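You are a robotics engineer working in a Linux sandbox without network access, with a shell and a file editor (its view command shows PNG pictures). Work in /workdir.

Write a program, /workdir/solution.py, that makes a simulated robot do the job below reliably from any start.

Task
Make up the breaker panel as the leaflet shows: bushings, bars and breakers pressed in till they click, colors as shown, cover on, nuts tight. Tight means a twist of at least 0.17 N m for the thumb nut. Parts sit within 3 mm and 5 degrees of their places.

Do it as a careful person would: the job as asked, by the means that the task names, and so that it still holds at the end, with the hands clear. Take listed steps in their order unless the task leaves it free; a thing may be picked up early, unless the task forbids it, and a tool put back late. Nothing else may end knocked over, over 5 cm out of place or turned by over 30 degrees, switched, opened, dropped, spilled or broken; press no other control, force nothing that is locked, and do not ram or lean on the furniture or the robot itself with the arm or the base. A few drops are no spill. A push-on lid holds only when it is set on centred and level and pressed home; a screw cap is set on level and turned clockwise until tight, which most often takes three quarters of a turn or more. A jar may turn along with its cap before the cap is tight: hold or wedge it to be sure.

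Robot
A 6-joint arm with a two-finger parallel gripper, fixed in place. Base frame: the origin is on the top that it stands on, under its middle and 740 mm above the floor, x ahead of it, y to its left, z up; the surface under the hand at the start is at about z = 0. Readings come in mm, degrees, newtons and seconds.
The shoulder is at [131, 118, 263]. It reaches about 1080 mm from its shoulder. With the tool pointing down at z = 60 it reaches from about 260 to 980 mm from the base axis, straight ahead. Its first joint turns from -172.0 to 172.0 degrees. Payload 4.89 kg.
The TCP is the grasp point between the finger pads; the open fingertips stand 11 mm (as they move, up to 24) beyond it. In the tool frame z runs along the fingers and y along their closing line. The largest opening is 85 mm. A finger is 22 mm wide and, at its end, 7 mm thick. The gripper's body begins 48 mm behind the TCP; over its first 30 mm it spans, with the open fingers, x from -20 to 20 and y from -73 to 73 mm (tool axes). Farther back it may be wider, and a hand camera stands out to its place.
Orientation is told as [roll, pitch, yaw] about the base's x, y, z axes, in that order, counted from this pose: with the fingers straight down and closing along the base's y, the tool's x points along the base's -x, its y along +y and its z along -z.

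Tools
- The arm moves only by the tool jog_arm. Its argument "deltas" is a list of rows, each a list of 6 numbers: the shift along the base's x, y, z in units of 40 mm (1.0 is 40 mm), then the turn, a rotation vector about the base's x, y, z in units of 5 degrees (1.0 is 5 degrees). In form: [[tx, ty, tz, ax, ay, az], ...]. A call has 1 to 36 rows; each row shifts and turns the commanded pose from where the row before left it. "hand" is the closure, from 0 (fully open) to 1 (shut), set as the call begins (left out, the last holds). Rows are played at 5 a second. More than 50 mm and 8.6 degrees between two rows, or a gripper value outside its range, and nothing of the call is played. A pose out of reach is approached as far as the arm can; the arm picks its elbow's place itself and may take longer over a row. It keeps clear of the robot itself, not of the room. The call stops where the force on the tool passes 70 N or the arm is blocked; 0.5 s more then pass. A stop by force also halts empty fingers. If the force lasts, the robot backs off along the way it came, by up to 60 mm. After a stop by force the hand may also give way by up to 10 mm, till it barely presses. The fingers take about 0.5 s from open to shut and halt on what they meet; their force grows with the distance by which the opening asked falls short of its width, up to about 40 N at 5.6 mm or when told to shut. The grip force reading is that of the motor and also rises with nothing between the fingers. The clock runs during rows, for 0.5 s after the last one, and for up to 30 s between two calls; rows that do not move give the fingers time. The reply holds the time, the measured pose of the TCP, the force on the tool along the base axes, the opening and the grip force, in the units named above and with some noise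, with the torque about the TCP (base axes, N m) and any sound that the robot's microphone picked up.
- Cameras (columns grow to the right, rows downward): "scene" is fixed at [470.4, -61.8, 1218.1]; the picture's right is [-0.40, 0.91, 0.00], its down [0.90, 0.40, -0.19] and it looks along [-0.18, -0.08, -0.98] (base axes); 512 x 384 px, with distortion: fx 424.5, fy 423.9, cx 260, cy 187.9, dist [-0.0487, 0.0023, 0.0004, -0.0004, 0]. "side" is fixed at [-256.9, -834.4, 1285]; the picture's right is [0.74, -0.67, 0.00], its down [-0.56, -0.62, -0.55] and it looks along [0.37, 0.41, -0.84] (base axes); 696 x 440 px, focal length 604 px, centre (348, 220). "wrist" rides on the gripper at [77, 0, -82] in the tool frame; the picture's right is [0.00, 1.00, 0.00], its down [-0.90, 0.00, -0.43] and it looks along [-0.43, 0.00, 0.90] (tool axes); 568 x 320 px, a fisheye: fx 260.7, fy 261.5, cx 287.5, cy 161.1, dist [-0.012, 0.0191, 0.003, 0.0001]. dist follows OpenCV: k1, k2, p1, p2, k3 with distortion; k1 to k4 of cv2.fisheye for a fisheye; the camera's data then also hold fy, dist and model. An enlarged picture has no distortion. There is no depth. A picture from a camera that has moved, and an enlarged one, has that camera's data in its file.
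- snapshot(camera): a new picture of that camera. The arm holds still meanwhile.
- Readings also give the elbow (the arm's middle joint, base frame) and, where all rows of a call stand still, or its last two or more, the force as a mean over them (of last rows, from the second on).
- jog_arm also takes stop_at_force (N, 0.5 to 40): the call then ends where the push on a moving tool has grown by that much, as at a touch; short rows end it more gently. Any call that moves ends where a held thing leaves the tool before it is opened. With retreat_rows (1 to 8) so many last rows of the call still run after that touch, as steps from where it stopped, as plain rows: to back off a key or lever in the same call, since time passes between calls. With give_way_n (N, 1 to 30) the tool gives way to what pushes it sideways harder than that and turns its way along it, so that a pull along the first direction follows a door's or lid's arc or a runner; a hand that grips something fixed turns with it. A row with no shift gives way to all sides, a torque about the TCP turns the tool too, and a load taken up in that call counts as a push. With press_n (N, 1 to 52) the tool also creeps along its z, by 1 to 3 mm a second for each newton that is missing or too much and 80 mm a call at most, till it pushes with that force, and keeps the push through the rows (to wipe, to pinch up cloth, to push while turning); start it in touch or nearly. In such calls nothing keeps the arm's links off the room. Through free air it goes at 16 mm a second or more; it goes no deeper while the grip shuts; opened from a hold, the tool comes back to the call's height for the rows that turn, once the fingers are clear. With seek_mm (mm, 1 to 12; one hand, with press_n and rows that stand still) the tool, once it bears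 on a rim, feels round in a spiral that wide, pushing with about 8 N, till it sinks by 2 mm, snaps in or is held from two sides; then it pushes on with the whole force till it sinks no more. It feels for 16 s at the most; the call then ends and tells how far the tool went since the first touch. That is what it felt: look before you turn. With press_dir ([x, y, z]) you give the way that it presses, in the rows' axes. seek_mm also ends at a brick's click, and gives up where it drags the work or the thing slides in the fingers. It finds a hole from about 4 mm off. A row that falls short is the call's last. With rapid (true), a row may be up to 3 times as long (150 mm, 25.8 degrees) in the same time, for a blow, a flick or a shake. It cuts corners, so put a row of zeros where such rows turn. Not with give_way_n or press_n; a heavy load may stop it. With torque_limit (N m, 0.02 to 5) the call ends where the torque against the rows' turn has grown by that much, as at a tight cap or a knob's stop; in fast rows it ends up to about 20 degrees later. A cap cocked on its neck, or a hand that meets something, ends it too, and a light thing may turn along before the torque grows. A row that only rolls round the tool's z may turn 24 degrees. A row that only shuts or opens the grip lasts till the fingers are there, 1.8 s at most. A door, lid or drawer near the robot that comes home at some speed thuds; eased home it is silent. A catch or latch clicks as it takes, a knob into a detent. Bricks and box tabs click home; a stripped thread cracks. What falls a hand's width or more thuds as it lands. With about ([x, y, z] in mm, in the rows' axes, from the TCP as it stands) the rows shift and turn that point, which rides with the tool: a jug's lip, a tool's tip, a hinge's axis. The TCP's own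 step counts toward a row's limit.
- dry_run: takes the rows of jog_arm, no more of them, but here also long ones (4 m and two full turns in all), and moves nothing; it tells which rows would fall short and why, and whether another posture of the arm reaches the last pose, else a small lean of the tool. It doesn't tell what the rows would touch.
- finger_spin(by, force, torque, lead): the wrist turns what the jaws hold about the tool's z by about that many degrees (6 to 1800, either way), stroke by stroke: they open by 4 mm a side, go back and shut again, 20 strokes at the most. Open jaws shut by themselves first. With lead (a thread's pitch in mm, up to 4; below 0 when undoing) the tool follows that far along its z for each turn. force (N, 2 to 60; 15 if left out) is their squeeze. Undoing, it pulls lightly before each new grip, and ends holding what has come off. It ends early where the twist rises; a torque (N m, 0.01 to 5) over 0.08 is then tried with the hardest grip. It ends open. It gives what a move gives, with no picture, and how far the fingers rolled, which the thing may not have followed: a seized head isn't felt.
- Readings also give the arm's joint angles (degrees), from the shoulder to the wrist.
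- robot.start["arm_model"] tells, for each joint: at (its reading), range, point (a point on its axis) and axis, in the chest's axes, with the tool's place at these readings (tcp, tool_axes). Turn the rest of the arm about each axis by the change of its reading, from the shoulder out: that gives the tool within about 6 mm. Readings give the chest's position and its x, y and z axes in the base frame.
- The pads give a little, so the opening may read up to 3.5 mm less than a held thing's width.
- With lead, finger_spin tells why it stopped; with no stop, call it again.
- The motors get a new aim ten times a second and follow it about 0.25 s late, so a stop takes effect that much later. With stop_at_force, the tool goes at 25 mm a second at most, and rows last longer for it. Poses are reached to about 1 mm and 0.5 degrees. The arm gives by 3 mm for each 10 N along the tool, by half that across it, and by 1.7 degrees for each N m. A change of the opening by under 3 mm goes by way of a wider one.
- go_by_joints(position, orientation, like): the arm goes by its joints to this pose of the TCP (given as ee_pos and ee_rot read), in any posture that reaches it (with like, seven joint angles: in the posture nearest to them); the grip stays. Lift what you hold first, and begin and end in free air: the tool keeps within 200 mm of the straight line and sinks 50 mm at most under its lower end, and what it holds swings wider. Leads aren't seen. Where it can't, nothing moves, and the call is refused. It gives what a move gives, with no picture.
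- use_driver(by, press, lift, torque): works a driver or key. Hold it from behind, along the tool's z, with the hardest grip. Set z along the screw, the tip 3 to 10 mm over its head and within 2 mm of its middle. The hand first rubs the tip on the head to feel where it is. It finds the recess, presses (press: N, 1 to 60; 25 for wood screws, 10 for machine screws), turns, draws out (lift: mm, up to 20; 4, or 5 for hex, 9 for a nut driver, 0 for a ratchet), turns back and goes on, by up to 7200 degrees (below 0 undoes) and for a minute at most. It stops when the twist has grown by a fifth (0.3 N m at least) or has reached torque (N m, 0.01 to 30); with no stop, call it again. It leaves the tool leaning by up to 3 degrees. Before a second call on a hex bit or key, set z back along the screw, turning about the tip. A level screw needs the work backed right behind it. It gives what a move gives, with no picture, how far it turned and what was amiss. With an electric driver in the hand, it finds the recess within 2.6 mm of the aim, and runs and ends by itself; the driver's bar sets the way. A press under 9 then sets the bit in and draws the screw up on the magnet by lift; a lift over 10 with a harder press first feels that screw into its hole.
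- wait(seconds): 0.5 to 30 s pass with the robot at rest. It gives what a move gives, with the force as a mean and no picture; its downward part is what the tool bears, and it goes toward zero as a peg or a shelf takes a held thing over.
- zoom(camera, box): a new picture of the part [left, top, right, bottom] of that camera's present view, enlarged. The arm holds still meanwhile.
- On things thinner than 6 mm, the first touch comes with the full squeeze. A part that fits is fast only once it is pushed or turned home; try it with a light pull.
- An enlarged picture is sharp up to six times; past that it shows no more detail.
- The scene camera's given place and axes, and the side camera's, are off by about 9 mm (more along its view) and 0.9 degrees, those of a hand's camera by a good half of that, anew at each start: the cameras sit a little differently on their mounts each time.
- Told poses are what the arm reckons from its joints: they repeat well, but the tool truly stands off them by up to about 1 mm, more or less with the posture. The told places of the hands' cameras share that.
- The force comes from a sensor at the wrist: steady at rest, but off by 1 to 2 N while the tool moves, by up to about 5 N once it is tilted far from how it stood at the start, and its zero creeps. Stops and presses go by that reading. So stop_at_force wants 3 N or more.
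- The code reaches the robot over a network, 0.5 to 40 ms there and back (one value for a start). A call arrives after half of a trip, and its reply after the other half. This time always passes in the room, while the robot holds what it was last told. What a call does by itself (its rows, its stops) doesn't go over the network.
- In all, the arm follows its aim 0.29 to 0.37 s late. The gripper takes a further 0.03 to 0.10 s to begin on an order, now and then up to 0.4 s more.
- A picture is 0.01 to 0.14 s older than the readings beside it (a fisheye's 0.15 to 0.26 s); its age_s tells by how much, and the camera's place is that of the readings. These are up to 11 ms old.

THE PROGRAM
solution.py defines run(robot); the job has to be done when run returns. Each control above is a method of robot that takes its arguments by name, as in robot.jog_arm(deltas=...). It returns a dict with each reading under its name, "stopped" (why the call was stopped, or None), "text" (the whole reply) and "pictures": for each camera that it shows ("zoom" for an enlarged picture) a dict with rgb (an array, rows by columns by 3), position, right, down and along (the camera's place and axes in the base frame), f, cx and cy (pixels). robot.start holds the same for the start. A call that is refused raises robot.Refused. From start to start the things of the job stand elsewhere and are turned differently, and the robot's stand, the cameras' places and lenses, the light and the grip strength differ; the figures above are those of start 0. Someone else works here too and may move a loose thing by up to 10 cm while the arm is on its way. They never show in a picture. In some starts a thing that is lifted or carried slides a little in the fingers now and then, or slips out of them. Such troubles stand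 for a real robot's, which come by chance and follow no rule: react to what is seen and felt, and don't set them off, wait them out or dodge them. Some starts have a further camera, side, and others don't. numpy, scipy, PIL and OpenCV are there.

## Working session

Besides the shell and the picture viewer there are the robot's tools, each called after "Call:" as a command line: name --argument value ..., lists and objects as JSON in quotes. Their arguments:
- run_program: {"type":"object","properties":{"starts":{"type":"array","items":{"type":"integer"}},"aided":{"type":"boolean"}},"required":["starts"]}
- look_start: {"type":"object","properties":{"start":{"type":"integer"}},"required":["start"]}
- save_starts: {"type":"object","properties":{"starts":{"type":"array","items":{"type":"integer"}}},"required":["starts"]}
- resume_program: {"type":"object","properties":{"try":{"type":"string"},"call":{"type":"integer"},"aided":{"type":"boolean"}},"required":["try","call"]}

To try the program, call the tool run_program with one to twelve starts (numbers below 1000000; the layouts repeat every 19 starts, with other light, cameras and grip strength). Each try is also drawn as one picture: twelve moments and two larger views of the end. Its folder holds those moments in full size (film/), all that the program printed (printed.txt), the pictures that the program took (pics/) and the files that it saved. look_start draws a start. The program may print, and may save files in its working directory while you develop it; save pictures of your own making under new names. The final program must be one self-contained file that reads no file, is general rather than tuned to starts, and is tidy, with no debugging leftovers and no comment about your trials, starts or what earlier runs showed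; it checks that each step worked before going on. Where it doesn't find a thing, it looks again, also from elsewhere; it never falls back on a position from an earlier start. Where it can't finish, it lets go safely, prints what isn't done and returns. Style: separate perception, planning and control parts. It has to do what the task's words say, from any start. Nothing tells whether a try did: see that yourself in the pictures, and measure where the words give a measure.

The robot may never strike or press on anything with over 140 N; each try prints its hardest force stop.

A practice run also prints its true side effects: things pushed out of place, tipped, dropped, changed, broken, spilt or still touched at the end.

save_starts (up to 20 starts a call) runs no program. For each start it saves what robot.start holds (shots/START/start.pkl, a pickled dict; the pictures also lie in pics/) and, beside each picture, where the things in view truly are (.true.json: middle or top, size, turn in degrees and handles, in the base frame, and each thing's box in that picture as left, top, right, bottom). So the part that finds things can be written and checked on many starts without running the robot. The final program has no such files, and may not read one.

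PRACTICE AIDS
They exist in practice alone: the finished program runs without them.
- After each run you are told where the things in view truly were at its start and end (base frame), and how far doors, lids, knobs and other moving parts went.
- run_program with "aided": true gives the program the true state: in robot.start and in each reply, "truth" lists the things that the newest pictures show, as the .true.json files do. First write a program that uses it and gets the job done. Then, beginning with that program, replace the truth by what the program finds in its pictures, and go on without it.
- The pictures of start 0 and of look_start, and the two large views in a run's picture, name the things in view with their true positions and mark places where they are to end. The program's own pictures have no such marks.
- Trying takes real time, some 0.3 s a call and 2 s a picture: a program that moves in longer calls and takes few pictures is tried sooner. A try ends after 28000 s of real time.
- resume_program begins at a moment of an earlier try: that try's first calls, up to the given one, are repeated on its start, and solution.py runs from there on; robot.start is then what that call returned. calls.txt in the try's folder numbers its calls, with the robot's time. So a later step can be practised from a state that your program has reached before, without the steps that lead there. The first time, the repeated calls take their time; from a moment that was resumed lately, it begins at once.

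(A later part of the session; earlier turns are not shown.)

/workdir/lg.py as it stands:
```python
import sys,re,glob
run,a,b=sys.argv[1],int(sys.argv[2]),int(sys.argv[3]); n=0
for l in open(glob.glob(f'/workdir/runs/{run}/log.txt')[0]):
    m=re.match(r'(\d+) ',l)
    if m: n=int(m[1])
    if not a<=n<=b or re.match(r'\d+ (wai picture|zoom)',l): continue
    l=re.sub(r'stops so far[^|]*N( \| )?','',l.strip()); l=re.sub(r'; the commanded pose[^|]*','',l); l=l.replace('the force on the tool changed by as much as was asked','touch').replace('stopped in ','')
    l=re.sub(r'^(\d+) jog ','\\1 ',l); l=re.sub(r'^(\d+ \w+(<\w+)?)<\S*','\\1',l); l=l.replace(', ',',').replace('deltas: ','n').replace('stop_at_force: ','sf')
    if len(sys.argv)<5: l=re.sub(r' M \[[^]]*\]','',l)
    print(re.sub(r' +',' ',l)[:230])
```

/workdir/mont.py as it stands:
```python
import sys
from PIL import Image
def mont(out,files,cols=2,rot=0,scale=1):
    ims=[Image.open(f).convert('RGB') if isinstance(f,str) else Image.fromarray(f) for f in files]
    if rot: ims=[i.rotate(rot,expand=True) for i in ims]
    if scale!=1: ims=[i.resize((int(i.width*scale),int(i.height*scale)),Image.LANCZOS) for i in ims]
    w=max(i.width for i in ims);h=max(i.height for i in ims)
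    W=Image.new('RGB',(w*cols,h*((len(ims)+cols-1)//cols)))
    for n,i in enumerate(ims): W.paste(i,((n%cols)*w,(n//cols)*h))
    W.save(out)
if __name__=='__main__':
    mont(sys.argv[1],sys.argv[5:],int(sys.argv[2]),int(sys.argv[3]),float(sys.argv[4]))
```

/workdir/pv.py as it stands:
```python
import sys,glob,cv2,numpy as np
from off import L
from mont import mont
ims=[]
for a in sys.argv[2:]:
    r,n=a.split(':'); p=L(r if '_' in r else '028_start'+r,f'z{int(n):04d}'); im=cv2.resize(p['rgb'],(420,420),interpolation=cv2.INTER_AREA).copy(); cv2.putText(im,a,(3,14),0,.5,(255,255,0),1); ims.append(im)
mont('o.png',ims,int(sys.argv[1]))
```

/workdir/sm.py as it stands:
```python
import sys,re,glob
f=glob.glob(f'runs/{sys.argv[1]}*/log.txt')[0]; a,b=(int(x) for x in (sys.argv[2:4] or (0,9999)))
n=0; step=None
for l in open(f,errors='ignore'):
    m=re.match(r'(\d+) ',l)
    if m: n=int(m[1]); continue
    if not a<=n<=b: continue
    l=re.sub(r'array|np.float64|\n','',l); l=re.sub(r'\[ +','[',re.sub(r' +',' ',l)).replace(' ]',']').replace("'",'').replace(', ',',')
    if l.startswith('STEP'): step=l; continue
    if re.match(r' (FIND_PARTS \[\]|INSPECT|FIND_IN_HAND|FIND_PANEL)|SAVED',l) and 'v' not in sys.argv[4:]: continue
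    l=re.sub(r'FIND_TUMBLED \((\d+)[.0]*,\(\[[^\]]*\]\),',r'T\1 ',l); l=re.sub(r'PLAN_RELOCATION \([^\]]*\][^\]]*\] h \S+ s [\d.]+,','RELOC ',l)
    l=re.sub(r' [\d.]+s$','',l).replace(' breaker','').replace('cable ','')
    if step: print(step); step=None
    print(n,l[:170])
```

View /workdir/o.png

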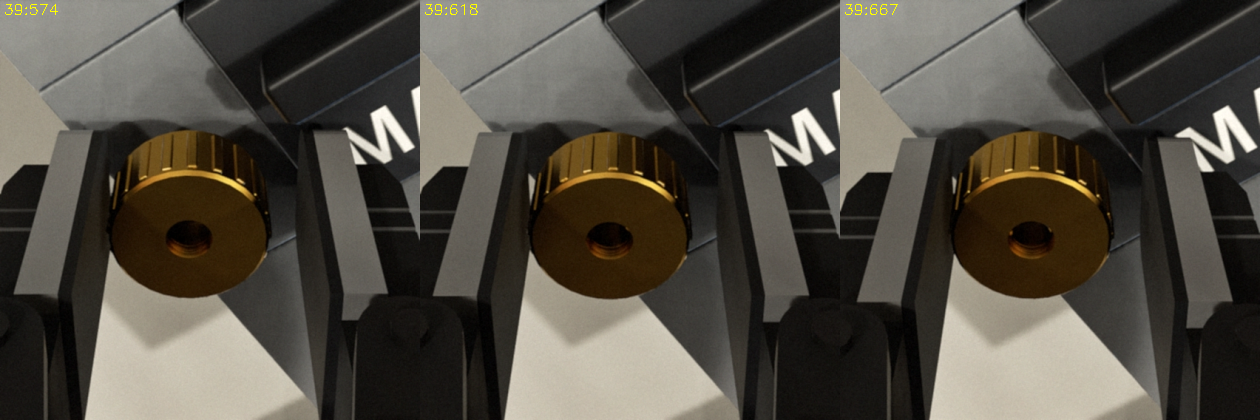

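```bash
cd /workdir && python lg.py 028_start41 520 595 x | head -60; python pv.py 4 41:532 41:589 41:708 47:983
```

```text
520 settle<lower {n1} t920 [296.9,-42.0,140.3] [0.0,14.2,-55.1] F [-0.8,-0.8,-0.9] M [0.12,-0.15,-0.06] w 22.8
521 touch<slip_over_studs {n13,sf5} t923 [296.9,-41.6,118.5] [-0.1,13.7,-54.7] F [-0.8,-0.7,-0.8] M [0.12,-0.13,-0.04] w 22.8
522 set_opening<let_go {n2,hand: 0.66} t924 [296.8,-41.8,117.4] [-0.1,13.7,-54.7] F [-0.67,-0.77,-0.23] M [0.14,-0.1,-0.05] w 28.8
523 touch<let_go {n7,sf12} t926 [296.6,-41.4,137.9] [-0.1,13.7,-54.7] F [-0.8,-0.7,-1.5] M [0.15,-0.12,-0.09] w 29.2
524 travel {n7} t928 [339.6,-190.7,250.4] [-0.1,0.0,-59.0] F [-0.7,-0.4,-0.1] M [0.04,-0.11,-0.03] w 29.2
525 go_ flip<travel<tighten<fit_nut<fit {} t933 [339.1,-190.6,250.3] [0.1,-0.1,120.7] F [-0.9,-0.3,-1.1] M [0.04,-0.13,-0.04] w 29.2
526 travel {n7,hand: 0.65} t935 [294.1,-37.3,148.4] [0.1,0.3,145.9] F [-0.3,-0.9,-0.5] M [0.11,-0.09,0.0] w 29.2
527 move {n2} t936 [294.2,-37.5,148.5] [-0.3,-0.4,146.4] F [-1.2,-0.9,-0.4] M [0.12,-0.21,0.0] w 29.2
528 touch {n9,sf7} t938 [293.9,-36.9,117.8] [0.0,0.2,145.9] F [-0.6,-0.7,-0.2] M [0.09,-0.1,-0.01] w 28.8
529 settle<lower {n1} t939 [293.9,-36.9,117.9] [0.0,0.2,145.9] F [-0.9,-0.8,-0.4] M [0.1,-0.13,-0.01] w 28.8
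530 settle<lower {n1} t940 [294.1,-37.1,117.9] [0.2,-0.2,146.4] F [-1.1,-0.2,-0.4] M [0.02,-0.17,0.0] w 28.8
NUT_HEIGHT -3.954813660391011 0.1s
533 move {n2} t942 [293.4,-37.6,119.1] [0.0,0.2,145.9] F [-1.3,0.0,-0.2] M [-0.01,-0.19,-0.03] w 29.2
534 fin tighten<fit_nut<fit<advance<advance {by: 75.0,lead: 1.0,torque: 0.27} t949 [293.7,-37.2,119.2] [-0.2,-0.1,71.1] F [-0.79,-0.16,-0.52] M [0.04,-0.11,0.0] w 34.5 fingers rolled: 75.0 | strokes: 2
535 move {n13} t953 [294.2,-37.6,118.2] [-0.2,0.0,145.8] F [-1.6,-0.6,0.0] M [0.07,-0.24,-0.02] w 34.5
536 fin tighten<fit_nut<fit<advance<advance {by: 75.0,lead: 1.0,torque: 0.27} t960 [294.1,-37.7,118.2] [-0.2,-0.1,71.1] F [-0.82,-0.97,-0.12] M [0.09,-0.1,0.01] w 34.7 fingers rolled: 75.0 | strokes: 2
537 move {n13} t963 [293.9,-37.4,118.0] [0.1,0.3,146.2] F [-1.4,-0.6,-0.4] M [0.07,-0.22,-0.03] w 34.7
538 fin tighten<fit_nut<fit<advance<advance {by: 75.0,lead: 1.0,torque: 0.27} t970 [294.1,-37.2,118.0] [0.0,0.3,71.0] F [-1.1,-0.72,0.2] M [0.12,-0.18,-0.02] w 34.5 fingers rolled: 75.0 | strokes: 2
539 move {n13} t973 [294.1,-37.1,117.7] [-0.2,0.0,146.0] F [-1.1,0.0,-0.5] M [-0.01,-0.17,-0.03] w 34.5
540 fin tighten<fit_nut<fit<advance<advance {by: 75.0,lead: 1.0,torque: 0.27} t980 [293.3,-37.2,117.4] [0.0,-0.2,71.3] F [-1.16,-0.47,-0.33] M [0.1,-0.16,-0.02] w 34.7 fingers rolled: 75.0 | strokes: 2
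541 move {n13} t984 [294.6,-37.5,118.2] [0.0,-0.2,145.9] F [-0.5,-0.1,-0.5] M [0.01,-0.09,-0.02] w 34.7
542 fin tighten<fit_nut<fit<advance<advance {by: 75.0,lead: 1.0,torque: 0.27} t990 [294.2,-37.8,118.2] [-0.1,0.1,71.1] F [-1.42,-0.69,-0.13] M [0.1,-0.2,-0.03] w 34.5 fingers rolled: 75.0 | strokes: 2
543 move {n13} t994 [294.3,-37.8,118.0] [0.0,0.1,145.9] F [-1.2,0.1,-0.7] M [-0.02,-0.16,-0.01] w 34.5
544 fin tighten<fit_nut<fit<advance<advance {by: 75.0,lead: 1.0,torque: 0.27} t1001 [294.3,-37.8,117.9] [-0.2,0.0,71.1] F [-1.1,-0.51,-0.1] M [0.09,-0.18,-0.02] w 34.7 fingers rolled: 75.0 | strokes: 2
545 move {n13} t1004 [294.6,-37.8,117.7] [0.2,-0.1,145.9] F [-0.6,-0.1,-0.1] M [-0.01,-0.09,-0.01] w 34.7
546 fin tighten<fit_nut<fit<advance<advance {by: 75.0,lead: 1.0,torque: 0.22} t1011 [294.7,-37.3,117.7] [0.3,0.5,70.9] F [-0.84,-0.55,-0.68] M [0.05,-0.16,0.0] w 34.5 fingers rolled: 75.0 | strokes: 2
547 move {n13} t1014 [294.3,-37.1,117.4] [-0.3,-0.3,146.3] F [-1.2,-0.4,-0.3] M [0.04,-0.17,-0.01] w 34.5
548 fin tighten<fit_nut<fit<advance<advance {by: 75.0,lead: 1.0,torque: 0.22} t1022 [294.4,-37.0,117.4] [0.0,-0.4,71.0] F [-1.61,-0.2,-0.12] M [0.01,-0.25,-0.02] w 34.7 fingers rolled: 75.0 | strokes: 2
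549 move {n13} t1025 [293.8,-36.7,118.7] [0.2,0.0,146.3] F [-1.6,-0.7,0.0] M [0.08,-0.25,-0.02] w 34.7
550 fin tighten<fit_nut<fit<advance<advance {by: 75.0,lead: 1.0,torque: 0.22} t1032 [293.9,-36.4,118.8] [-0.1,0.2,71.2] F [-1.53,-0.6,-0.08] M [0.07,-0.29,-0.03] w 34.5 fingers rolled: 75.0 | strokes: 2
PRINT thumb nut on the left stud: the nut doesn't get tight
551 set_opening<let_go {n2,hand: 0.53} t1033 [293.9,-36.4,118.7] [-0.1,0.2,71.2] F [-1.61,-0.63,0.11] M [0.1,-0.23,-0.03] w 40.5
552 touch<let_go {n6,sf12} t1035 [293.6,-36.4,138.6] [-0.2,0.2,71.2] F [-1.3,-0.9,-0.3] M [0.11,-0.21,-0.04] w 40.5
SAVED a20 at call 552 real 1365
553 travel {n10} t1037 [339.6,-190.8,250.6] [0.1,-0.2,120.6] F [-0.6,0.1,-0.3] M [-0.05,-0.1,-0.02] w 40.5
554 go_ flip<travel<look<check_leaflet<account_for {} t1042 [339.0,-190.1,250.5] [0.1,0.3,-59.1] F [-1.9,-0.3,-0.5] M [0.04,-0.28,-0.03] w 40.5
555 travel {n12,hand: 0.01} t1045 [491.2,-313.3,449.4] [-0.2,22.1,1.5] F [-1.2,-1.0,0.6] M [0.1,-0.23,-0.1] w 84.9
FIND_LEAFLET 0.79 0.2s
558 travel {n11,hand: 0.01} t1049 [315.9,-41.4,264.9] [0.1,22.7,-8.7] F [-0.8,-1.2,0.6] M [0.17,-0.19,-0.1] w 84.9
561 travel {n13,hand: 0.01} t1053 [278.7,40.3,252.3] [-0.2,-2.9,-79.2] F [-1.4,-0.9,0.2] M [0.11,-0.21,0.0] w 84.9
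564 travel {n23,hand: 0.01} t1060 [255.7,-106.1,252.4] [-0.1,-2.6,60.7] F [-1.8,-0.1,0.0] M [0.0,-0.24,-0.04] w 84.9
567 travel {n15,hand: 0.01} t1064 [404.8,-55.1,236.8] [0.3,45.6,-8.7] F [-0.7,-2.5,0.5] M [0.25,-0.22,-0.33] w 84.9
FIND_PARTS [] 0.4s
FIND_TUMBLED (150.0,array([293.,-37., 1.]),'thumb nut [293. -37.6 91.3] up [ 0.01 -0. 1. ] h -180 s 0.72') 2.4s
570 travel {n12,hand: 0.01} t1071 [286.6,-25.8,217.8] [0.0,3.5,-59.2] F [-1.5,-0.6,-0.1] M [0.08,-0.23,-0.03] w 84.9
573 travel {n17,hand: 0.01} t1076 [283.2,-46.5,219.2] [0.2,3.4,41.1] F [-1.3,-0.3,0.2] M [0.02,-0.19,-0.02] w 84.9
576 travel {n11,hand: 0.01} t1080 [352.6,-48.0,204.4] [-0.3,37.4,-9.3] F [-1.5,-1.6,0.3] M [0.15,-0.27,-0.2] w 84.9
FIND_TUMBLED (36,array([293.,-38., 1.]),'thumb nut [293. -37.3 91.1] up [ 0.01 -0.03 1. ] h -90 s 0.79') 4.8s
579 travel {n11} t1089 [338.7,-190.9,250.4] [0.2,-0.1,-59.1] F [-1.9,-0.1,-0.6] M [0.03,-0.26,-0.01] w 84.9
580 go_ flip<travel<tighten<finish_in_place<advance {} t1094 [338.6,-190.7,250.3] [-0.1,0.2,120.6] F [-1.6,-0.4,-0.6] M [0.03,-0.24,-0.02] w 84.9
581 travel {n7,hand: 0.65} t1096 [294.3,-36.5,148.7] [0.2,-0.1,146.2] F [-2.0,-1.1,-0.2] M [0.15,-0.29,-0.04] w 30.4
582 move {n2} t1097 [294.0,-37.3,148.6] [0.2,-0.1,146.1] F [-1.6,-0.4,-0.3] M [0.03,-0.26,-0.01] w 30.4
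583 touch {n9,sf7} t1099 [294.5,-37.6,117.9] [-0.3,-0.2,146.1] F [-1.3,-0.4,-0.1] M [0.02,-0.21,-0.01] w 30.4
584 settle<lower {n1} t1100 [294.4,-37.5,118.0] [-0.3,-0.2,146.1] F [-1.6,-0.3,-0.1] M [0.02,-0.23,-0.02] w 30.4
585 settle<lower {n1} t1101 [293.4,-37.5,118.1] [0.1,0.4,146.1] F [-1.5,0.0,-0.3] M [-0.02,-0.22,-0.01] w 30.4
586 settle<lower {n1} t1101 [293.7,-37.8,118.2] [0.2,-0.1,146.1] F [-1.5,-0.4,-0.2] M [0.04,-0.21,-0.04] w 30.4
587 settle<lower {n1} t1102 [293.6,-37.6,118.1] [0.2,-0.1,146.1] F [-1.4,-0.7,0.0] M [0.06,-0.19,-0.03] w 30.4
NUT_HEIGHT -3.6416730904158214 0.1s
590 move {n2} t1104 [294.5,-36.5,118.8] [-0.4,0.3,146.1] F [-1.8,-0.2,-0.5] M [0.01,-0.25,-0.01] w 30.4
591 fin tighten<finish_in_place<advance<advance<atte {by: 75.0,lead: 1.0,torque: 0.27} t1111 [294.0,-36.9,118.8] [-0.3,-0.2,71.0] F [-2.01,-0.27,0.1] M [-0.03,-0.26,-0.02] w 34.7 fingers rolled: 75.0 | strokes: 2
```

View /workdir/o.png

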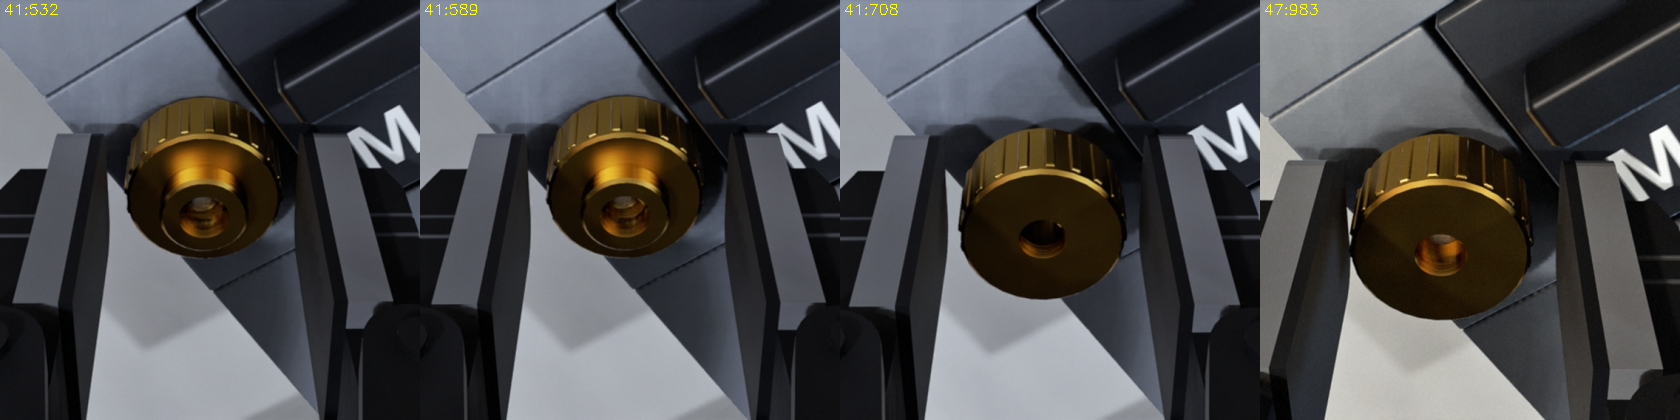

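```bash
cd /workdir && cat dev.py; cat off.py | head -20
```

```text
import glob,pickle,time,sys
for f in sorted(glob.glob('/workdir/src/[a-g]_*.py')): exec(compile(open(f).read(),f,'exec'))
from mont import mont
from off import L
np.set_printoptions(suppress=True,linewidth=170,precision=2)
def toolpose(r): return shift(*r['ee_pos'])@turn('xyz',r['ee_rot'])@TOOL_DOWN
def view(run,name,lens,dist):
    p=L(run,name); return View(p,lens,dist,[(gripper_shape(p['last']['grip_width']),toolpose(p['last'])),(PEDESTAL,np.eye(4))])
def draw(v,items,im=None):
    im=(np.clip(v.rgb/v.lens.white*170,0,255)*(.6+.4*(v.weights()>0)[...,None])).astype('u1').copy() if im is None else im
    for sh,pose in items:
        for u in v.project(visible_outline(v,sh,pose)[0]): cv2.circle(im,(int(u[0]*16),int(u[1]*16)),14,(0,255,0),-1,cv2.LINE_AA,4)
    return im
def fmt(p): return f'{p[:3,3].round(2)} {heading(p):.2f}'
ALLK = {k.name: k for k in [COVER, NUT, FEEDER_BUSHING, CABLE_BUSHING, NEUTRAL_BAR, GROUND_BAR, *BREAKERS.values()]}
def state(run,name):
    d=pickle.load(open(glob.glob(f'/workdir/runs/{run}*/state_{name}.pkl')[0],'rb')); d['lens']=Lens(d['mount'],d['white']); d['off']=np.median(d['offsets'],0); return d
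def zview(run,n,d,point=None,dist=None):
    p=L(run,f'z{n:04d}'); T=shift(*d['off'])@toolpose(p['last'])
    v=View(p,d['lens'],dist or np.linalg.norm(np.array(p['position'])-(apply(T,point) if point is not None else 0)),[(gripper_shape(p['last']['grip_width']),T),(PEDESTAL,np.eye(4))]); return v,T
import pickle, numpy as np, cv2, glob
from mont import mont
def L(run,name):
    f=glob.glob(f'/workdir/runs/{run}*/{name}.pkl')[0]
    d=pickle.load(open(f,'rb')); p=list(d['pictures'].values())[0]; p['last']=d.get('last'); return p
from scipy.spatial.transform import Rotation as Rot
from scipy.optimize import least_squares
class V:
    def __init__(s,p,cal=np.zeros(6)):
        s.p=p; s.rgb=p['rgb']; s.f,s.cx,s.cy=p['f'],p['cx'],p['cy']
        R=np.array([p['right'],p['down'],p['along']]); u,_,vt=np.linalg.svd(R); s.R0=u@vt; s.t0=np.array(p['position'],float); s.set(cal)
    def set(s,cal):
        s.R=Rot.from_rotvec(np.radians(cal[3:6])).as_matrix()@s.R0; s.t=s.t0+s.R0.T@cal[:3]; return s
    def proj(s,P):
        q=(np.asarray(P,float)-s.t)@s.R.T
        return q[...,:2]/q[...,2:]*s.f+[s.cx-.5,s.cy-.5]
    def ray(s,uv):
        uv=np.asarray(uv,float); d=np.concatenate([(uv-[s.cx-.5,s.cy-.5])/s.f,np.ones(uv.shape[:-1]+(1,))],-1)@s.R
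        return d/np.linalg.norm(d,axis=-1,keepdims=True)
    def onz(s,uv,z):
```

```bash
cd /workdir && python sm.py 028_start41 470 720 v | cut -c1-200; python lg.py 028_start47 965 1050 x | grep -E "fin |NUT_H|PRINT" | cut -c1-230
```

```text
470 INDUCED
472 PRINT thumb nut on the left stud: (dropped)
474 SAVED a19 at call 474 real 1136
477  FIND_LEAFLET 0.8
493  FIND_PARTS []
493  T150 thumb nut [256. -46.5 91.3] up [0.03 -0.04 1.] h 20 s 0.67)
502  T36 thumb nut [255.3 -46.5 91.5] up [-0. 0.08 1.] h 110 s 0.78)
511  FIND_IN_HAND (thumb nut,[1.0,0.1,-0.9,-0.1,-1.6,-0.0])
515  FIND_IN_HAND (thumb nut,[-0.4,-0.1,-0.3,-0.2,-0.1,-0.0])
532  NUT_HEIGHT -3.954813660391011
550 PRINT thumb nut on the left stud: the nut doesnt get tight
552 SAVED a20 at call 552 real 1365
557  FIND_LEAFLET 0.79
569  FIND_PARTS []
569  T150 thumb nut [293. -37.6 91.3] up [0.01 -0. 1.] h -180 s 0.72)
578  T36 thumb nut [293. -37.3 91.1] up [0.01 -0.03 1.] h -90 s 0.79)
589  NUT_HEIGHT -3.6416730904158214
607 PRINT thumb nut on the left stud: the nut doesnt get tight
609 SAVED a21 at call 609 real 1587
614  FIND_LEAFLET 0.8
626  FIND_PARTS []
626  T150 thumb nut [293.4 -37.6 91.6] up [-0.03 -0.01 1.] h -180 s 0.71)
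637  T36 thumb nut [293.1 -37.3 95.2] up [-0.01 -0.04 -1.] h 90 s 0.80)
637  RELOC ((22.4),True,[293.98 -33. 115.47] [-2.4 -10. -89.5],[409.03 167.35 24.57] [0. 60.5 -154.4],([0.94,0. ,-0.34])))
649 PRINT thumb nut on the left stud: the arm fell short by 42 mm and 15 degrees
652 SAVED a22 at call 652 real 1708
666  FIND_PARTS [thumb nut [474.2 156.1 8.] up [0. 0. 1.] h 0 s 0.76]
666  T150 thumb nut [474. 155.5 7.7] up [-0.08 -0.08 0.99] h -0 s 0.87)
675  T36 thumb nut [474.6 156.3 7.1] up [-0.01 0. 1.] h -90 s 0.92)
682  INSPECT thumb nut [474. 156.3 8.] up [0. 0. 1.] h -90 s 0.92
687  FIND_IN_HAND (thumb nut,[0.1,-0.0,0.3,0.0,2.6,0.0])
691  FIND_IN_HAND (thumb nut,[0.3,-0.1,-0.6,-0.1,-1.6,0.0])
708  NUT_HEIGHT 4.716504792877927
NUT_HEIGHT 1.5627491317295181 0.1s
NUT_HEIGHT 0.302141560771787 0.1s
985 fin tighten<fit_nut<fit<advance<advance {by: 75.0,lead: 1.0,torque: 0.27} t2169 [294.0,-37.5,118.9] [-0.3,-0.1,71.4] F [0.87,-0.31,-0.68] M [0.07,0.12,0.02] w 34.7 fingers rolled: 75.0 | strokes: 2
987 fin tighten<fit_nut<fit<advance<advance {by: 75.0,lead: 1.0,torque: 0.27} t2180 [294.0,-37.4,117.1] [0.1,-0.1,70.7] F [0.78,-0.86,-1.03] M [0.13,0.09,0.02] w 34.4 fingers rolled: 75.0 | strokes: 2
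989 fin tighten<fit_nut<fit<advance<advance {by: 75.0,lead: 1.0,torque: 0.27} t2199 [293.7,-37.3,117.9] [0.1,0.1,71.9] F [0.21,-0.15,-0.54] M [0.04,-0.01,0.02] w 34.7 fingers rolled: 75.0 | strokes: 3
991 fin tighten<fit_nut<fit<advance<advance {by: 75.0,lead: 1.0,torque: 0.27} t2211 [294.0,-37.1,117.3] [-0.2,-0.2,71.1] F [0.5,0.22,-0.04] M [-0.05,0.07,0.04] w 34.7 fingers rolled: 75.0 | strokes: 2
993 fin tighten<fit_nut<fit<advance<advance {by: 75.0,lead: 1.0,torque: 0.27} t2222 [294.1,-36.6,118.6] [0.0,0.2,70.7] F [-0.21,-0.64,-0.1] M [0.06,-0.05,0.04] w 34.7 fingers rolled: 75.0 | strokes: 2
995 fin tighten<fit_nut<fit<advance<advance {by: 75.0,lead: 1.0,torque: 0.27} t2241 [294.2,-37.3,118.1] [0.2,0.2,104.5] F [0.8,-0.62,-0.23] M [0.09,0.08,0.04] w 34.7 fingers rolled: 75.0 | strokes: 2
997 fin tighten<fit_nut<fit<advance<advance {by: 75.0,lead: 1.0,torque: 0.22} t2251 [294.0,-37.1,118.2] [0.0,0.0,71.4] F [-0.14,-1.18,-0.47] M [0.19,-0.04,0.03] w 34.0 fingers rolled: 75.0 | strokes: 2
999 fin tighten<fit_nut<fit<advance<advance {by: 75.0,lead: 1.0,torque: 0.22} t2261 [294.0,-37.2,118.9] [0.0,-0.3,71.1] F [0.49,-0.77,-1.05] M [0.12,0.13,0.0] w 34.0 fingers rolled: 75.0 | strokes: 2
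1001 fin tighten<fit_nut<fit<advance<advance {by: 75.0,lead: 1.0,torque: 0.22} t2273 [294.0,-36.9,117.5] [-0.1,0.1,71.1] F [0.37,-0.93,-0.93] M [0.12,0.04,0.02] w 34.0 fingers rolled: 75.0 | strokes: 2
PRINT thumb nut on the left stud: the nut doesn't get tight
NUT_HEIGHT -0.0963983808587443 0.2s
1037 fin tighten<finish_in_place<advance<advance<atte {by: 75.0,lead: 1.0,torque: 0.27} t2358 [294.0,-36.9,117.9] [0.0,-0.5,69.0] F [0.86,-0.47,-0.32] M [0.08,0.07,0.05] w 34.0 fingers rolled: 75.0 | strokes: 3
1039 fin tighten<finish_in_place<advance<advance<atte {by: 75.0,lead: 1.0,torque: 0.27} t2370 [293.8,-37.0,117.5] [-0.2,-0.1,71.0] F [0.98,-0.91,-0.09] M [0.14,0.15,0.03] w 34.0 fingers rolled: 75.0 | strokes: 2
1041 fin tighten<finish_in_place<advance<advance<atte {by: 75.0,lead: 1.0,torque: 0.27} t2381 [293.9,-37.3,118.5] [0.0,0.3,71.5] F [0.01,-0.55,0.15] M [0.06,-0.05,0.03] w 34.0 fingers rolled: 75.0 | strokes: 2
1043 fin tighten<finish_in_place<advance<advance<atte {by: 75.0,lead: 1.0,torque: 0.27} t2398 [293.9,-37.3,118.8] [0.1,0.2,67.9] F [0.66,-0.68,-0.37] M [0.11,0.11,0.03] w 34.0 fingers rolled: 75.0 | strokes: 3
1045 fin tighten<finish_in_place<advance<advance<atte {by: 75.0,lead: 1.0,torque: 0.27} t2413 [294.3,-37.7,118.5] [0.0,-0.2,140.0] F [0.53,-0.22,-0.56] M [0.01,0.03,0.02] w 34.7 fingers rolled: 0.0 | strokes: 2 | stopped: the twis
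NUT_HEIGHT -0.25738352555973165 0.2s
```

```bash
cd /workdir && ls; grep -l torque_limit *.py runs/*/solution.py | head; cat runs/028_start47/printed.txt | tail -20 | cut -c1-260; grep -E "^(989|995|1045) " runs/028_start47/calls.txt | cut -c1-200
```

```text
ba.py
ba2.py
build.py
cache
cal0.npy
cal0f.npy
collect.py
dev.py
ds.py
e1.py
e10.py
e2.py
e3.py
e4.py
e5.py
e6.py
e7.py
e8.py
e9.py
ed.py
finemodel.py
harness.py
kin.py
lf.py
lg.py
lib0.py
meas.py
mech.py
mont.py
o.png
off.py
pics
probe.py
pv.py
runs
shots
sm.py
solution.py
src
src_022
src_025
src_028
st.py
start0
t.py
t10.py
t11.py
t12.py
t13.py
t14.py
t15.py
t2.py
t3.py
t4.py
t5.py
t6.py
t7.py
t8.py
t9.py
v
e6.py
runs/020_start7/solution.py
ground bar in its seat: the fingers missed the ground bar
yellow breaker in slot 8: the yellow breaker slipped out of the fingers
yellow breaker in slot 8: the fingers missed the yellow breaker
thumb nut on the left stud: the nut doesn't get tight
thumb nut on the right stud: the thumb nut is no longer where it was
thumb nut on the right stud: the thumb nut is no longer where it was
The panel is made up.
989 2199.3 s finger_spin
995 2241.2 s finger_spin
1045 2412.7 s finger_spin
```

```bash
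cd /workdir && for f in runs/02[2-8]*/log.txt; do echo -n "$(echo $f | cut -c6-17): "; grep -E "^[0-9]+ fin |STEP 1[789]" $f | sed -E 's/^STEP.*/\//; s/.*torque: ([0-9.]+)\}.*fingers rolled: ([0-9.]+) \| strokes: ([0-9]+)(.*)/\2s\3\4/; s/ \| stopped: the twist rose to the torque.*/T/; s/ \| stopped: (.{25}).*/[\1]/; s/\.0s/s/; s/ \| stops so far.*//' | tr '\n' ' ' | cut -c1-200; echo; done | grep s2
```

```text
022_start12/: / 75s2 20s2[the twist at the wrist ro] / 62s2[the twist at the wrist ro] 
022_start3/l: / 75s2 75s2 75s2 0s2[the twist at the wrist ro] / 75s2 9s2[the twist at the wrist ro] 
022_start8/l: / 42s2[the twist at the wrist ro] / 34s2[the twist at the wrist ro] 
028_start41/: / 75s2 75s2 75s2 75s2 75s2 75s2 75s2 75s2 75s2 75s2 75s2 75s2 75s2 75s2 75s2 75s2 75s2 75s2 75s2 75s2 75s3 75s2 75s2 16s2[the twist at the wrist ro] / 75s2 75s2 75s2 75s2 75s2 75s2 1s2[the twist at th
028_start42/: / 75s2 1s2[the twist at the wrist ro] / 75s2 36s2[the twist at the wrist ro] 
028_start43/: / 75s2 75s2 75s2 75s2 75s2 75s2 16s2[the twist at the wrist ro] / 75s2 75s2 75s2 75s2 75s2 75s2 1s2[the twist at the wrist ro] 
028_start45/: / 75s2 75s2 75s2 75s2 18s2[the twist at the wrist ro] / 75s2 75s2 75s2 75s2 75s3 75s2 75s2 20s2[the twist at the wrist ro] 
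028_start47/: / 75s2 75s2 75s3 75s2 75s2 75s2 75s2 75s2 75s2 75s3 75s2 75s2 75s3 0s2[the twist at the wrist ro] / 75s2 75s2 75s2 75s2 75s2 74s2 0s2[the twist at the wrist ro] 
028_start48/: / 75s2 75s2 75s2 75s3 19s2[the twist at the wrist ro] / 75s2 75s2 75s2 56s2[the twist at the wrist ro] 
028_start50/: / 75s2 22s2[the twist at the wrist ro] / 7s2[the twist at the wrist ro] 
```

```bash
cd /workdir && cat e6.py | head -60; python lg.py 020_start7 0 9999 x | grep -E "torque_limit|fin " | cut -c1-250 | head -20; grep -E "^1045 " runs/028_start47/log.txt; grep -E "^[0-9]+ fin " runs/028_start43/log.txt | cut -c1-20,85-400
```

```text
def run(robot):
    job = Job(Spy(robot)); restore(job, STATE); arm = job.arm
    arm.ease(); arm.set_opening(30); job.load = None
    stud = job.panel @ shift(0, -STUD_Y, 0)
    start = stud @ shift(z=93.5 - 6.5) @ grip(NUT, -90 + 24)
    arm.move(start); arm.settle(start)
    def height():
        v = arm.picture(apply(stud, [0, 0, 97]), 28); g = stud @ shift(z=90)
        q, ag = fit_outline([v], NUT.shape, g, g, (0, 0, 6, 0, 0, 0)); return round((inverse(stud) @ q)[2, 3], 2), round(ag, 2)
    print(height()); out = []
    for i in range(34):
        st = arm.jog([STILL] * 2 + [[0, 0, -0.1 / 40, 0, 0, -4]] * 4, hand=closure(20.4), torque_limit=0.15)
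        out.append(f"{i}:{arm.reading['ft_torque'][2]}/{arm.reading['force'][2]}/{arm.opening}/{arm.reading['gripper_force']}/{arm.reading['ee_rot'][2]}" + ('STOP' if st else ''))
        back = difference(arm.pose, start)
        arm.jog([STILL] * 2 + [(back / 4 / ROW_UNITS).tolist()] * 4 if 0 else [STILL] * 2 + rows_along([arm.pose, start], 10), hand=closure(29.5))
        if i % 9 == 8: out.append(str(height()))
        if st: break
    print(' '.join(out), height()); save(job, 'snug')
    arm.set_opening(0); arm.call('wait', seconds=0.5); print(arm.reading['ft_torque']); out = []
    for i in range(24):
        arm.sounds.clear(); arm.jog([[0, 0, 0, 0, 0, -0.5], STILL, STILL]); out.append(f"{arm.reading['ee_rot'][2]}:{arm.reading['ft_torque'][2]}" + ''.join(arm.sounds))
    print(' '.join(out)); arm.set_opening(30); print(height())
135 _run_code {n6,hand: 0.76,torque_limit: 0.15} t194 [294.5,-343.0,118.6] [0.2,-0.1,-145.8] F [0.8,0.2,0.4] M [-0.08,0.0,0.02] w 22.8
137 _run_code {n6,hand: 0.76,torque_limit: 0.15} t200 [294.7,-342.7,117.8] [0.2,0.2,-146.0] F [3.9,-0.3,-0.1] M [-0.02,-0.12,0.04] w 22.8
139 _run_code {n6,hand: 0.76,torque_limit: 0.15} t207 [294.5,-343.1,118.3] [-0.1,0.2,-146.0] F [3.5,0.3,0.1] M [0.03,-0.06,0.01] w 22.4
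141 _run_code {n6,hand: 0.76,torque_limit: 0.15} t213 [294.8,-342.7,119.6] [-0.2,-0.2,-145.5] F [4.6,0.4,-0.8] M [0.01,-0.14,0.01] w 22.8
143 _run_code {n6,hand: 0.76,torque_limit: 0.15} t220 [294.4,-342.8,119.2] [0.1,0.1,-146.4] F [4.1,0.4,-0.2] M [-0.07,-0.08,0.01] w 22.8
145 _run_code {n6,hand: 0.76,torque_limit: 0.15} t226 [294.5,-342.9,118.3] [0.1,-0.3,-146.0] F [3.7,1.0,-0.5] M [-0.1,-0.16,0.01] w 22.4
147 _run_code {n6,hand: 0.76,torque_limit: 0.15} t233 [294.7,-342.9,119.6] [0.1,-0.1,-146.1] F [3.5,-0.1,-0.5] M [0.01,-0.21,0.02] w 22.8
149 _run_code {n6,hand: 0.76,torque_limit: 0.15} t240 [294.7,-342.9,119.1] [0.0,0.2,-145.7] F [3.6,0.1,-0.3] M [-0.02,-0.16,0.02] w 22.8
151 _run_code {n6,hand: 0.76,torque_limit: 0.15} t246 [294.8,-342.9,118.7] [-0.2,0.0,-146.2] F [4.3,0.4,-0.2] M [-0.06,-0.16,0.02] w 22.4
155 _run_code {n6,hand: 0.76,torque_limit: 0.15} t253 [294.7,-342.7,117.9] [0.2,0.2,-145.8] F [4.0,-0.4,0.1] M [-0.02,-0.12,0.01] w 22.8
157 _run_code {n6,hand: 0.76,torque_limit: 0.15} t259 [293.7,-343.7,119.1] [0.0,-0.2,-146.1] F [-1.7,-0.9,-0.6] M [-0.03,0.02,0.03] w 22.4
159 _run_code {n6,hand: 0.76,torque_limit: 0.15} t265 [295.2,-342.4,118.4] [0.2,0.0,-146.0] F [4.9,-0.8,-0.2] M [-0.01,-0.1,0.03] w 22.8
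161 _run_code {n6,hand: 0.76,torque_limit: 0.15} t272 [294.8,-342.5,119.4] [0.0,0.0,-145.3] F [5.9,-2.0,0.5] M [-0.09,-0.28,0.02] w 22.8
163 _run_code {n6,hand: 0.76,torque_limit: 0.15} t278 [295.0,-342.4,119.1] [-0.1,0.1,-146.2] F [6.0,0.3,-0.5] M [-0.18,-0.11,0.04] w 22.0
165 _run_code {n6,hand: 0.76,torque_limit: 0.15} t285 [294.7,-342.6,118.5] [0.3,0.0,-146.1] F [10.1,-3.6,-0.9] M [-0.14,-0.27,0.04] w 22.0
167 _run_code {n6,hand: 0.76,torque_limit: 0.15} t291 [293.6,-343.2,118.0] [0.1,0.0,-146.0] F [8.5,-3.3,-0.3] M [-0.23,-0.2,0.01] w 22.0
169 _run_code {n6,hand: 0.76,torque_limit: 0.15} t298 [294.5,-342.9,119.1] [-0.2,0.0,-145.7] F [4.6,-1.7,0.2] M [-0.09,-0.06,0.02] w 22.4
171 _run_code {n6,hand: 0.76,torque_limit: 0.15} t304 [294.3,-343.0,118.4] [-0.1,0.2,-146.1] F [4.5,-2.6,0.0] M [-0.11,-0.14,0.03] w 22.4
175 _run_code {n6,hand: 0.76,torque_limit: 0.15} t312 [294.1,-342.8,118.8] [0.1,-0.2,-145.8] F [4.8,-2.2,-0.7] M [-0.17,-0.16,0.02] w 22.4
177 _run_code {n6,hand: 0.76,torque_limit: 0.15} t318 [295.0,-342.6,118.2] [-0.2,0.1,-146.3] F [5.9,-1.0,0.1] M [-0.07,-0.21,0.04] w 22.8
1045 fin tighten<finish_in_place<advance<advance<atte {by: 75.0, lead: 1.0, torque: 0.27} t2413 [294.3, -37.7, 118.5] [0.0, -0.2, 140.0] F [0.53, -0.22, -0.56] M [0.01, 0.03, 0.02] w 34.7 fingers rolled: 0.0 | strokes: 2 | stopped: the twist at the wrist rose to the torque asked for
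1057 fin tighten<fit10 [293.9, -36.7, 118.2] [-0.3, 0.0, 71.3] F [0.85, 1.47, 0.64] M [-0.11, 0.12, 0.03] w 34.8 hardest press of base, trunk or arm so far: 78 N | stops so far: 1 | fingers rolled: 75.0 | strokes: 2
1059 fin tighten<fit21 [294.1, -36.7, 118.5] [0.1, 0.0, 71.1] F [0.42, 1.25, 1.01] M [-0.1, 0.06, 0.05] w 34.4 hardest press of base, trunk or arm so far: 78 N | stops so far: 1 | fingers rolled: 75.0 | strokes: 2
1061 fin tighten<fit31 [294.5, -35.6, 118.0] [-0.2, 0.0, 71.1] F [0.39, 1.48, 0.74] M [-0.1, 0.05, 0.04] w 34.8 hardest press of base, trunk or arm so far: 78 N | stops so far: 1 | fingers rolled: 75.0 | strokes: 2
1063 fin tighten<fit42 [294.3, -36.2, 118.5] [-0.3, 0.0, 71.1] F [0.39, 1.2, 0.88] M [-0.11, 0.04, 0.05] w 34.4 hardest press of base, trunk or arm so far: 78 N | stops so far: 1 | fingers rolled: 75.0 | strokes: 2
1065 fin tighten<fit54 [294.1, -36.7, 119.0] [0.0, 0.1, 71.2] F [0.0, 1.49, -0.22] M [-0.14, 0.03, 0.02] w 35.2 hardest press of base, trunk or arm so far: 78 N | stops so far: 1 | fingers rolled: 75.0 | strokes: 2
1067 fin tighten<fit64 [293.4, -36.0, 117.6] [0.0, 0.0, 71.2] F [0.2, 1.36, 0.78] M [-0.11, 0.02, 0.02] w 34.4 hardest press of base, trunk or arm so far: 78 N | stops so far: 1 | fingers rolled: 75.0 | strokes: 2
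1069 fin tighten<fit80 [294.4, -37.3, 118.9] [0.0, 0.1, 121.4] F [0.27, 1.6, 0.84] M [-0.08, 0.03, 0.02] w 34.4 hardest press of base, trunk or arm so far: 78 N | stops so far: 1 | fingers rolled: 16.0 | strokes: 2 | stopped: the twist at the wrist rose to the torque asked for
1176 fin tighten<fit82 [294.5, -342.7, 118.8] [0.2, -0.1, -140.4] F [-0.06, 1.03, 0.2] M [-0.06, -0.05, 0.03] w 34.8 hardest press of base, trunk or arm so far: 78 N | stops so far: 1 | fingers rolled: 75.0 | strokes: 2
1178 fin tighten<fit93 [294.3, -343.1, 118.8] [-0.2, 0.1, -141.0] F [-0.07, 1.14, 0.41] M [-0.04, -0.02, 0.03] w 34.4 hardest press of base, trunk or arm so far: 78 N | stops so far: 1 | fingers rolled: 75.0 | strokes: 2
1180 fin tighten<fit03 [294.2, -343.0, 118.4] [0.3, 0.0, -141.0] F [0.07, 1.35, 0.23] M [-0.1, 0.02, 0.01] w 34.8 hardest press of base, trunk or arm so far: 78 N | stops so far: 1 | fingers rolled: 75.0 | strokes: 2
1182 fin tighten<fit14 [294.6, -342.9, 117.8] [0.0, -0.1, -140.7] F [0.02, 1.44, 0.35] M [-0.12, -0.02, 0.03] w 34.4 hardest press of base, trunk or arm so far: 78 N | stops so far: 1 | fingers rolled: 75.0 | strokes: 2
1184 fin tighten<fit25 [294.5, -343.0, 119.3] [-0.1, -0.2, -140.8] F [-0.03, 1.57, 0.0] M [-0.17, -0.02, 0.03] w 34.8 hardest press of base, trunk or arm so far: 78 N | stops so far: 1 | fingers rolled: 75.0 | strokes: 2
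1186 fin tighten<fit37 [294.4, -343.1, 118.3] [-0.2, 0.1, -141.2] F [-0.18, 1.45, 0.32] M [-0.12, -0.03, 0.02] w 34.0 hardest press of base, trunk or arm so far: 78 N | stops so far: 1 | fingers rolled: 75.0 | strokes: 2
1188 fin tighten<fit51 [294.6, -343.2, 118.1] [-0.1, 0.1, -69.4] F [-0.34, 1.61, 0.19] M [-0.15, -0.09, 0.03] w 34.4 hardest press of base, trunk or arm so far: 78 N | stops so far: 1 | fingers rolled: 1.0 | strokes: 2 | stopped: the twist at the wrist rose to the torque asked for
```

```bash
cd /workdir && cat runs/020_start7/printed.txt | cut -c1-1800; ls runs/020_start7 | head; for f in runs/028*/log.txt; do grep -E "^[0-9]+ fin " $f | tail -40 | sed -E 's/^([0-9]+) fin.*t([0-9]+) \[.*\] \[.*\] F.*rolled: ([0-9.]+) \| strokes: ([0-9]).*/\2/' | tr '\n' ' ' ; echo; done | head -0
```

```text
(np.float64(92.1), 0.97)
0:0.02/0.4/22.8/9.5/-145.8 1:0.04/-0.1/22.8/9.2/-146.0 2:0.01/0.1/22.4/5.4/-146.0 3:0.01/-0.8/22.8/9.3/-145.5 4:0.01/-0.2/22.8/8.8/-146.4 5:0.01/-0.5/22.4/5.4/-146.0 6:0.02/-0.5/22.8/9.7/-146.1 7:0.02/-0.3/22.8/9.2/-145.7 8:0.02/-0.2/22.4/4.4/-146.2 (np.float64(90.43), 1.0) 9:0.01/0.1/22.8/9.5/-145.8 10:0.03/-0.6/22.4/8.0/-146.1 11:0.03/-0.2/22.8/9.4/-146.0 12:0.02/0.5/22.8/8.8/-145.3 13:0.04/-0.5/22.0/5.7/-146.2 14:0.04/-0.9/22.0/8.0/-146.1 15:0.01/-0.3/22.0/7.8/-146.0 16:0.02/0.2/22.4/8.8/-145.7 17:0.03/0.0/22.4/8.0/-146.1 (np.float64(88.73), 0.97) 18:0.02/-0.7/22.4/7.8/-145.8 19:0.04/0.1/22.8/9.2/-146.3 20:0.0/-0.4/22.4/8.1/-145.8 21:0.03/0.7/22.4/7.9/-146.1 22:0.01/-0.3/22.4/7.6/-146.0 23:0.02/-0.7/22.4/8.3/-145.8 24:0.04/-0.7/22.8/9.2/-146.2 25:0.04/-0.3/22.0/7.8/-145.8 26:0.05/0.2/22.8/10.6/-145.9 (np.float64(87.46), 0.99) 27:0.07/0.5/22.8/9.5/-146.0 28:0.0/0.4/22.8/10.9/-146.1 29:0.1/0.7/22.8/11.0/-145.7 30:0.02/0.4/22.8/11.5/-146.2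 31:0.1/-0.4/22.8/11.5/-145.7 32:0.07/0.8/22.8/8.9/-146.1 33:0.08/0.5/22.8/9.1/-146.0 (np.float64(87.04), 0.99)
[0.16, -0.3, -0.06]
-68.6:0.13 -70.9:0.07 -73.3:0.05 -75.9:0.04 -78.6:0.08 -80.9:0.09 -83.2:0.21 -85.9:0.12 -88.1:0.21 -90.7:0.17 -93.3:0.23 -95.7:0.26 -98.4:0.23 -100.6:0.2 -103.3:0.19 -105.6:0.11 -108.4:0.2 -110.9:0.13 -113.3:0.12 -115.8:0.05 -118.6:0.02 -120.9:0.08 -123.5:0.14 -125.7:0.24
(np.float64(87.44), 0.97)
calls.txt
film
film.png
fish.pkl
log.txt
pics
printed.txt
solution.py
state_snug.pkl
z0134.pkl
```

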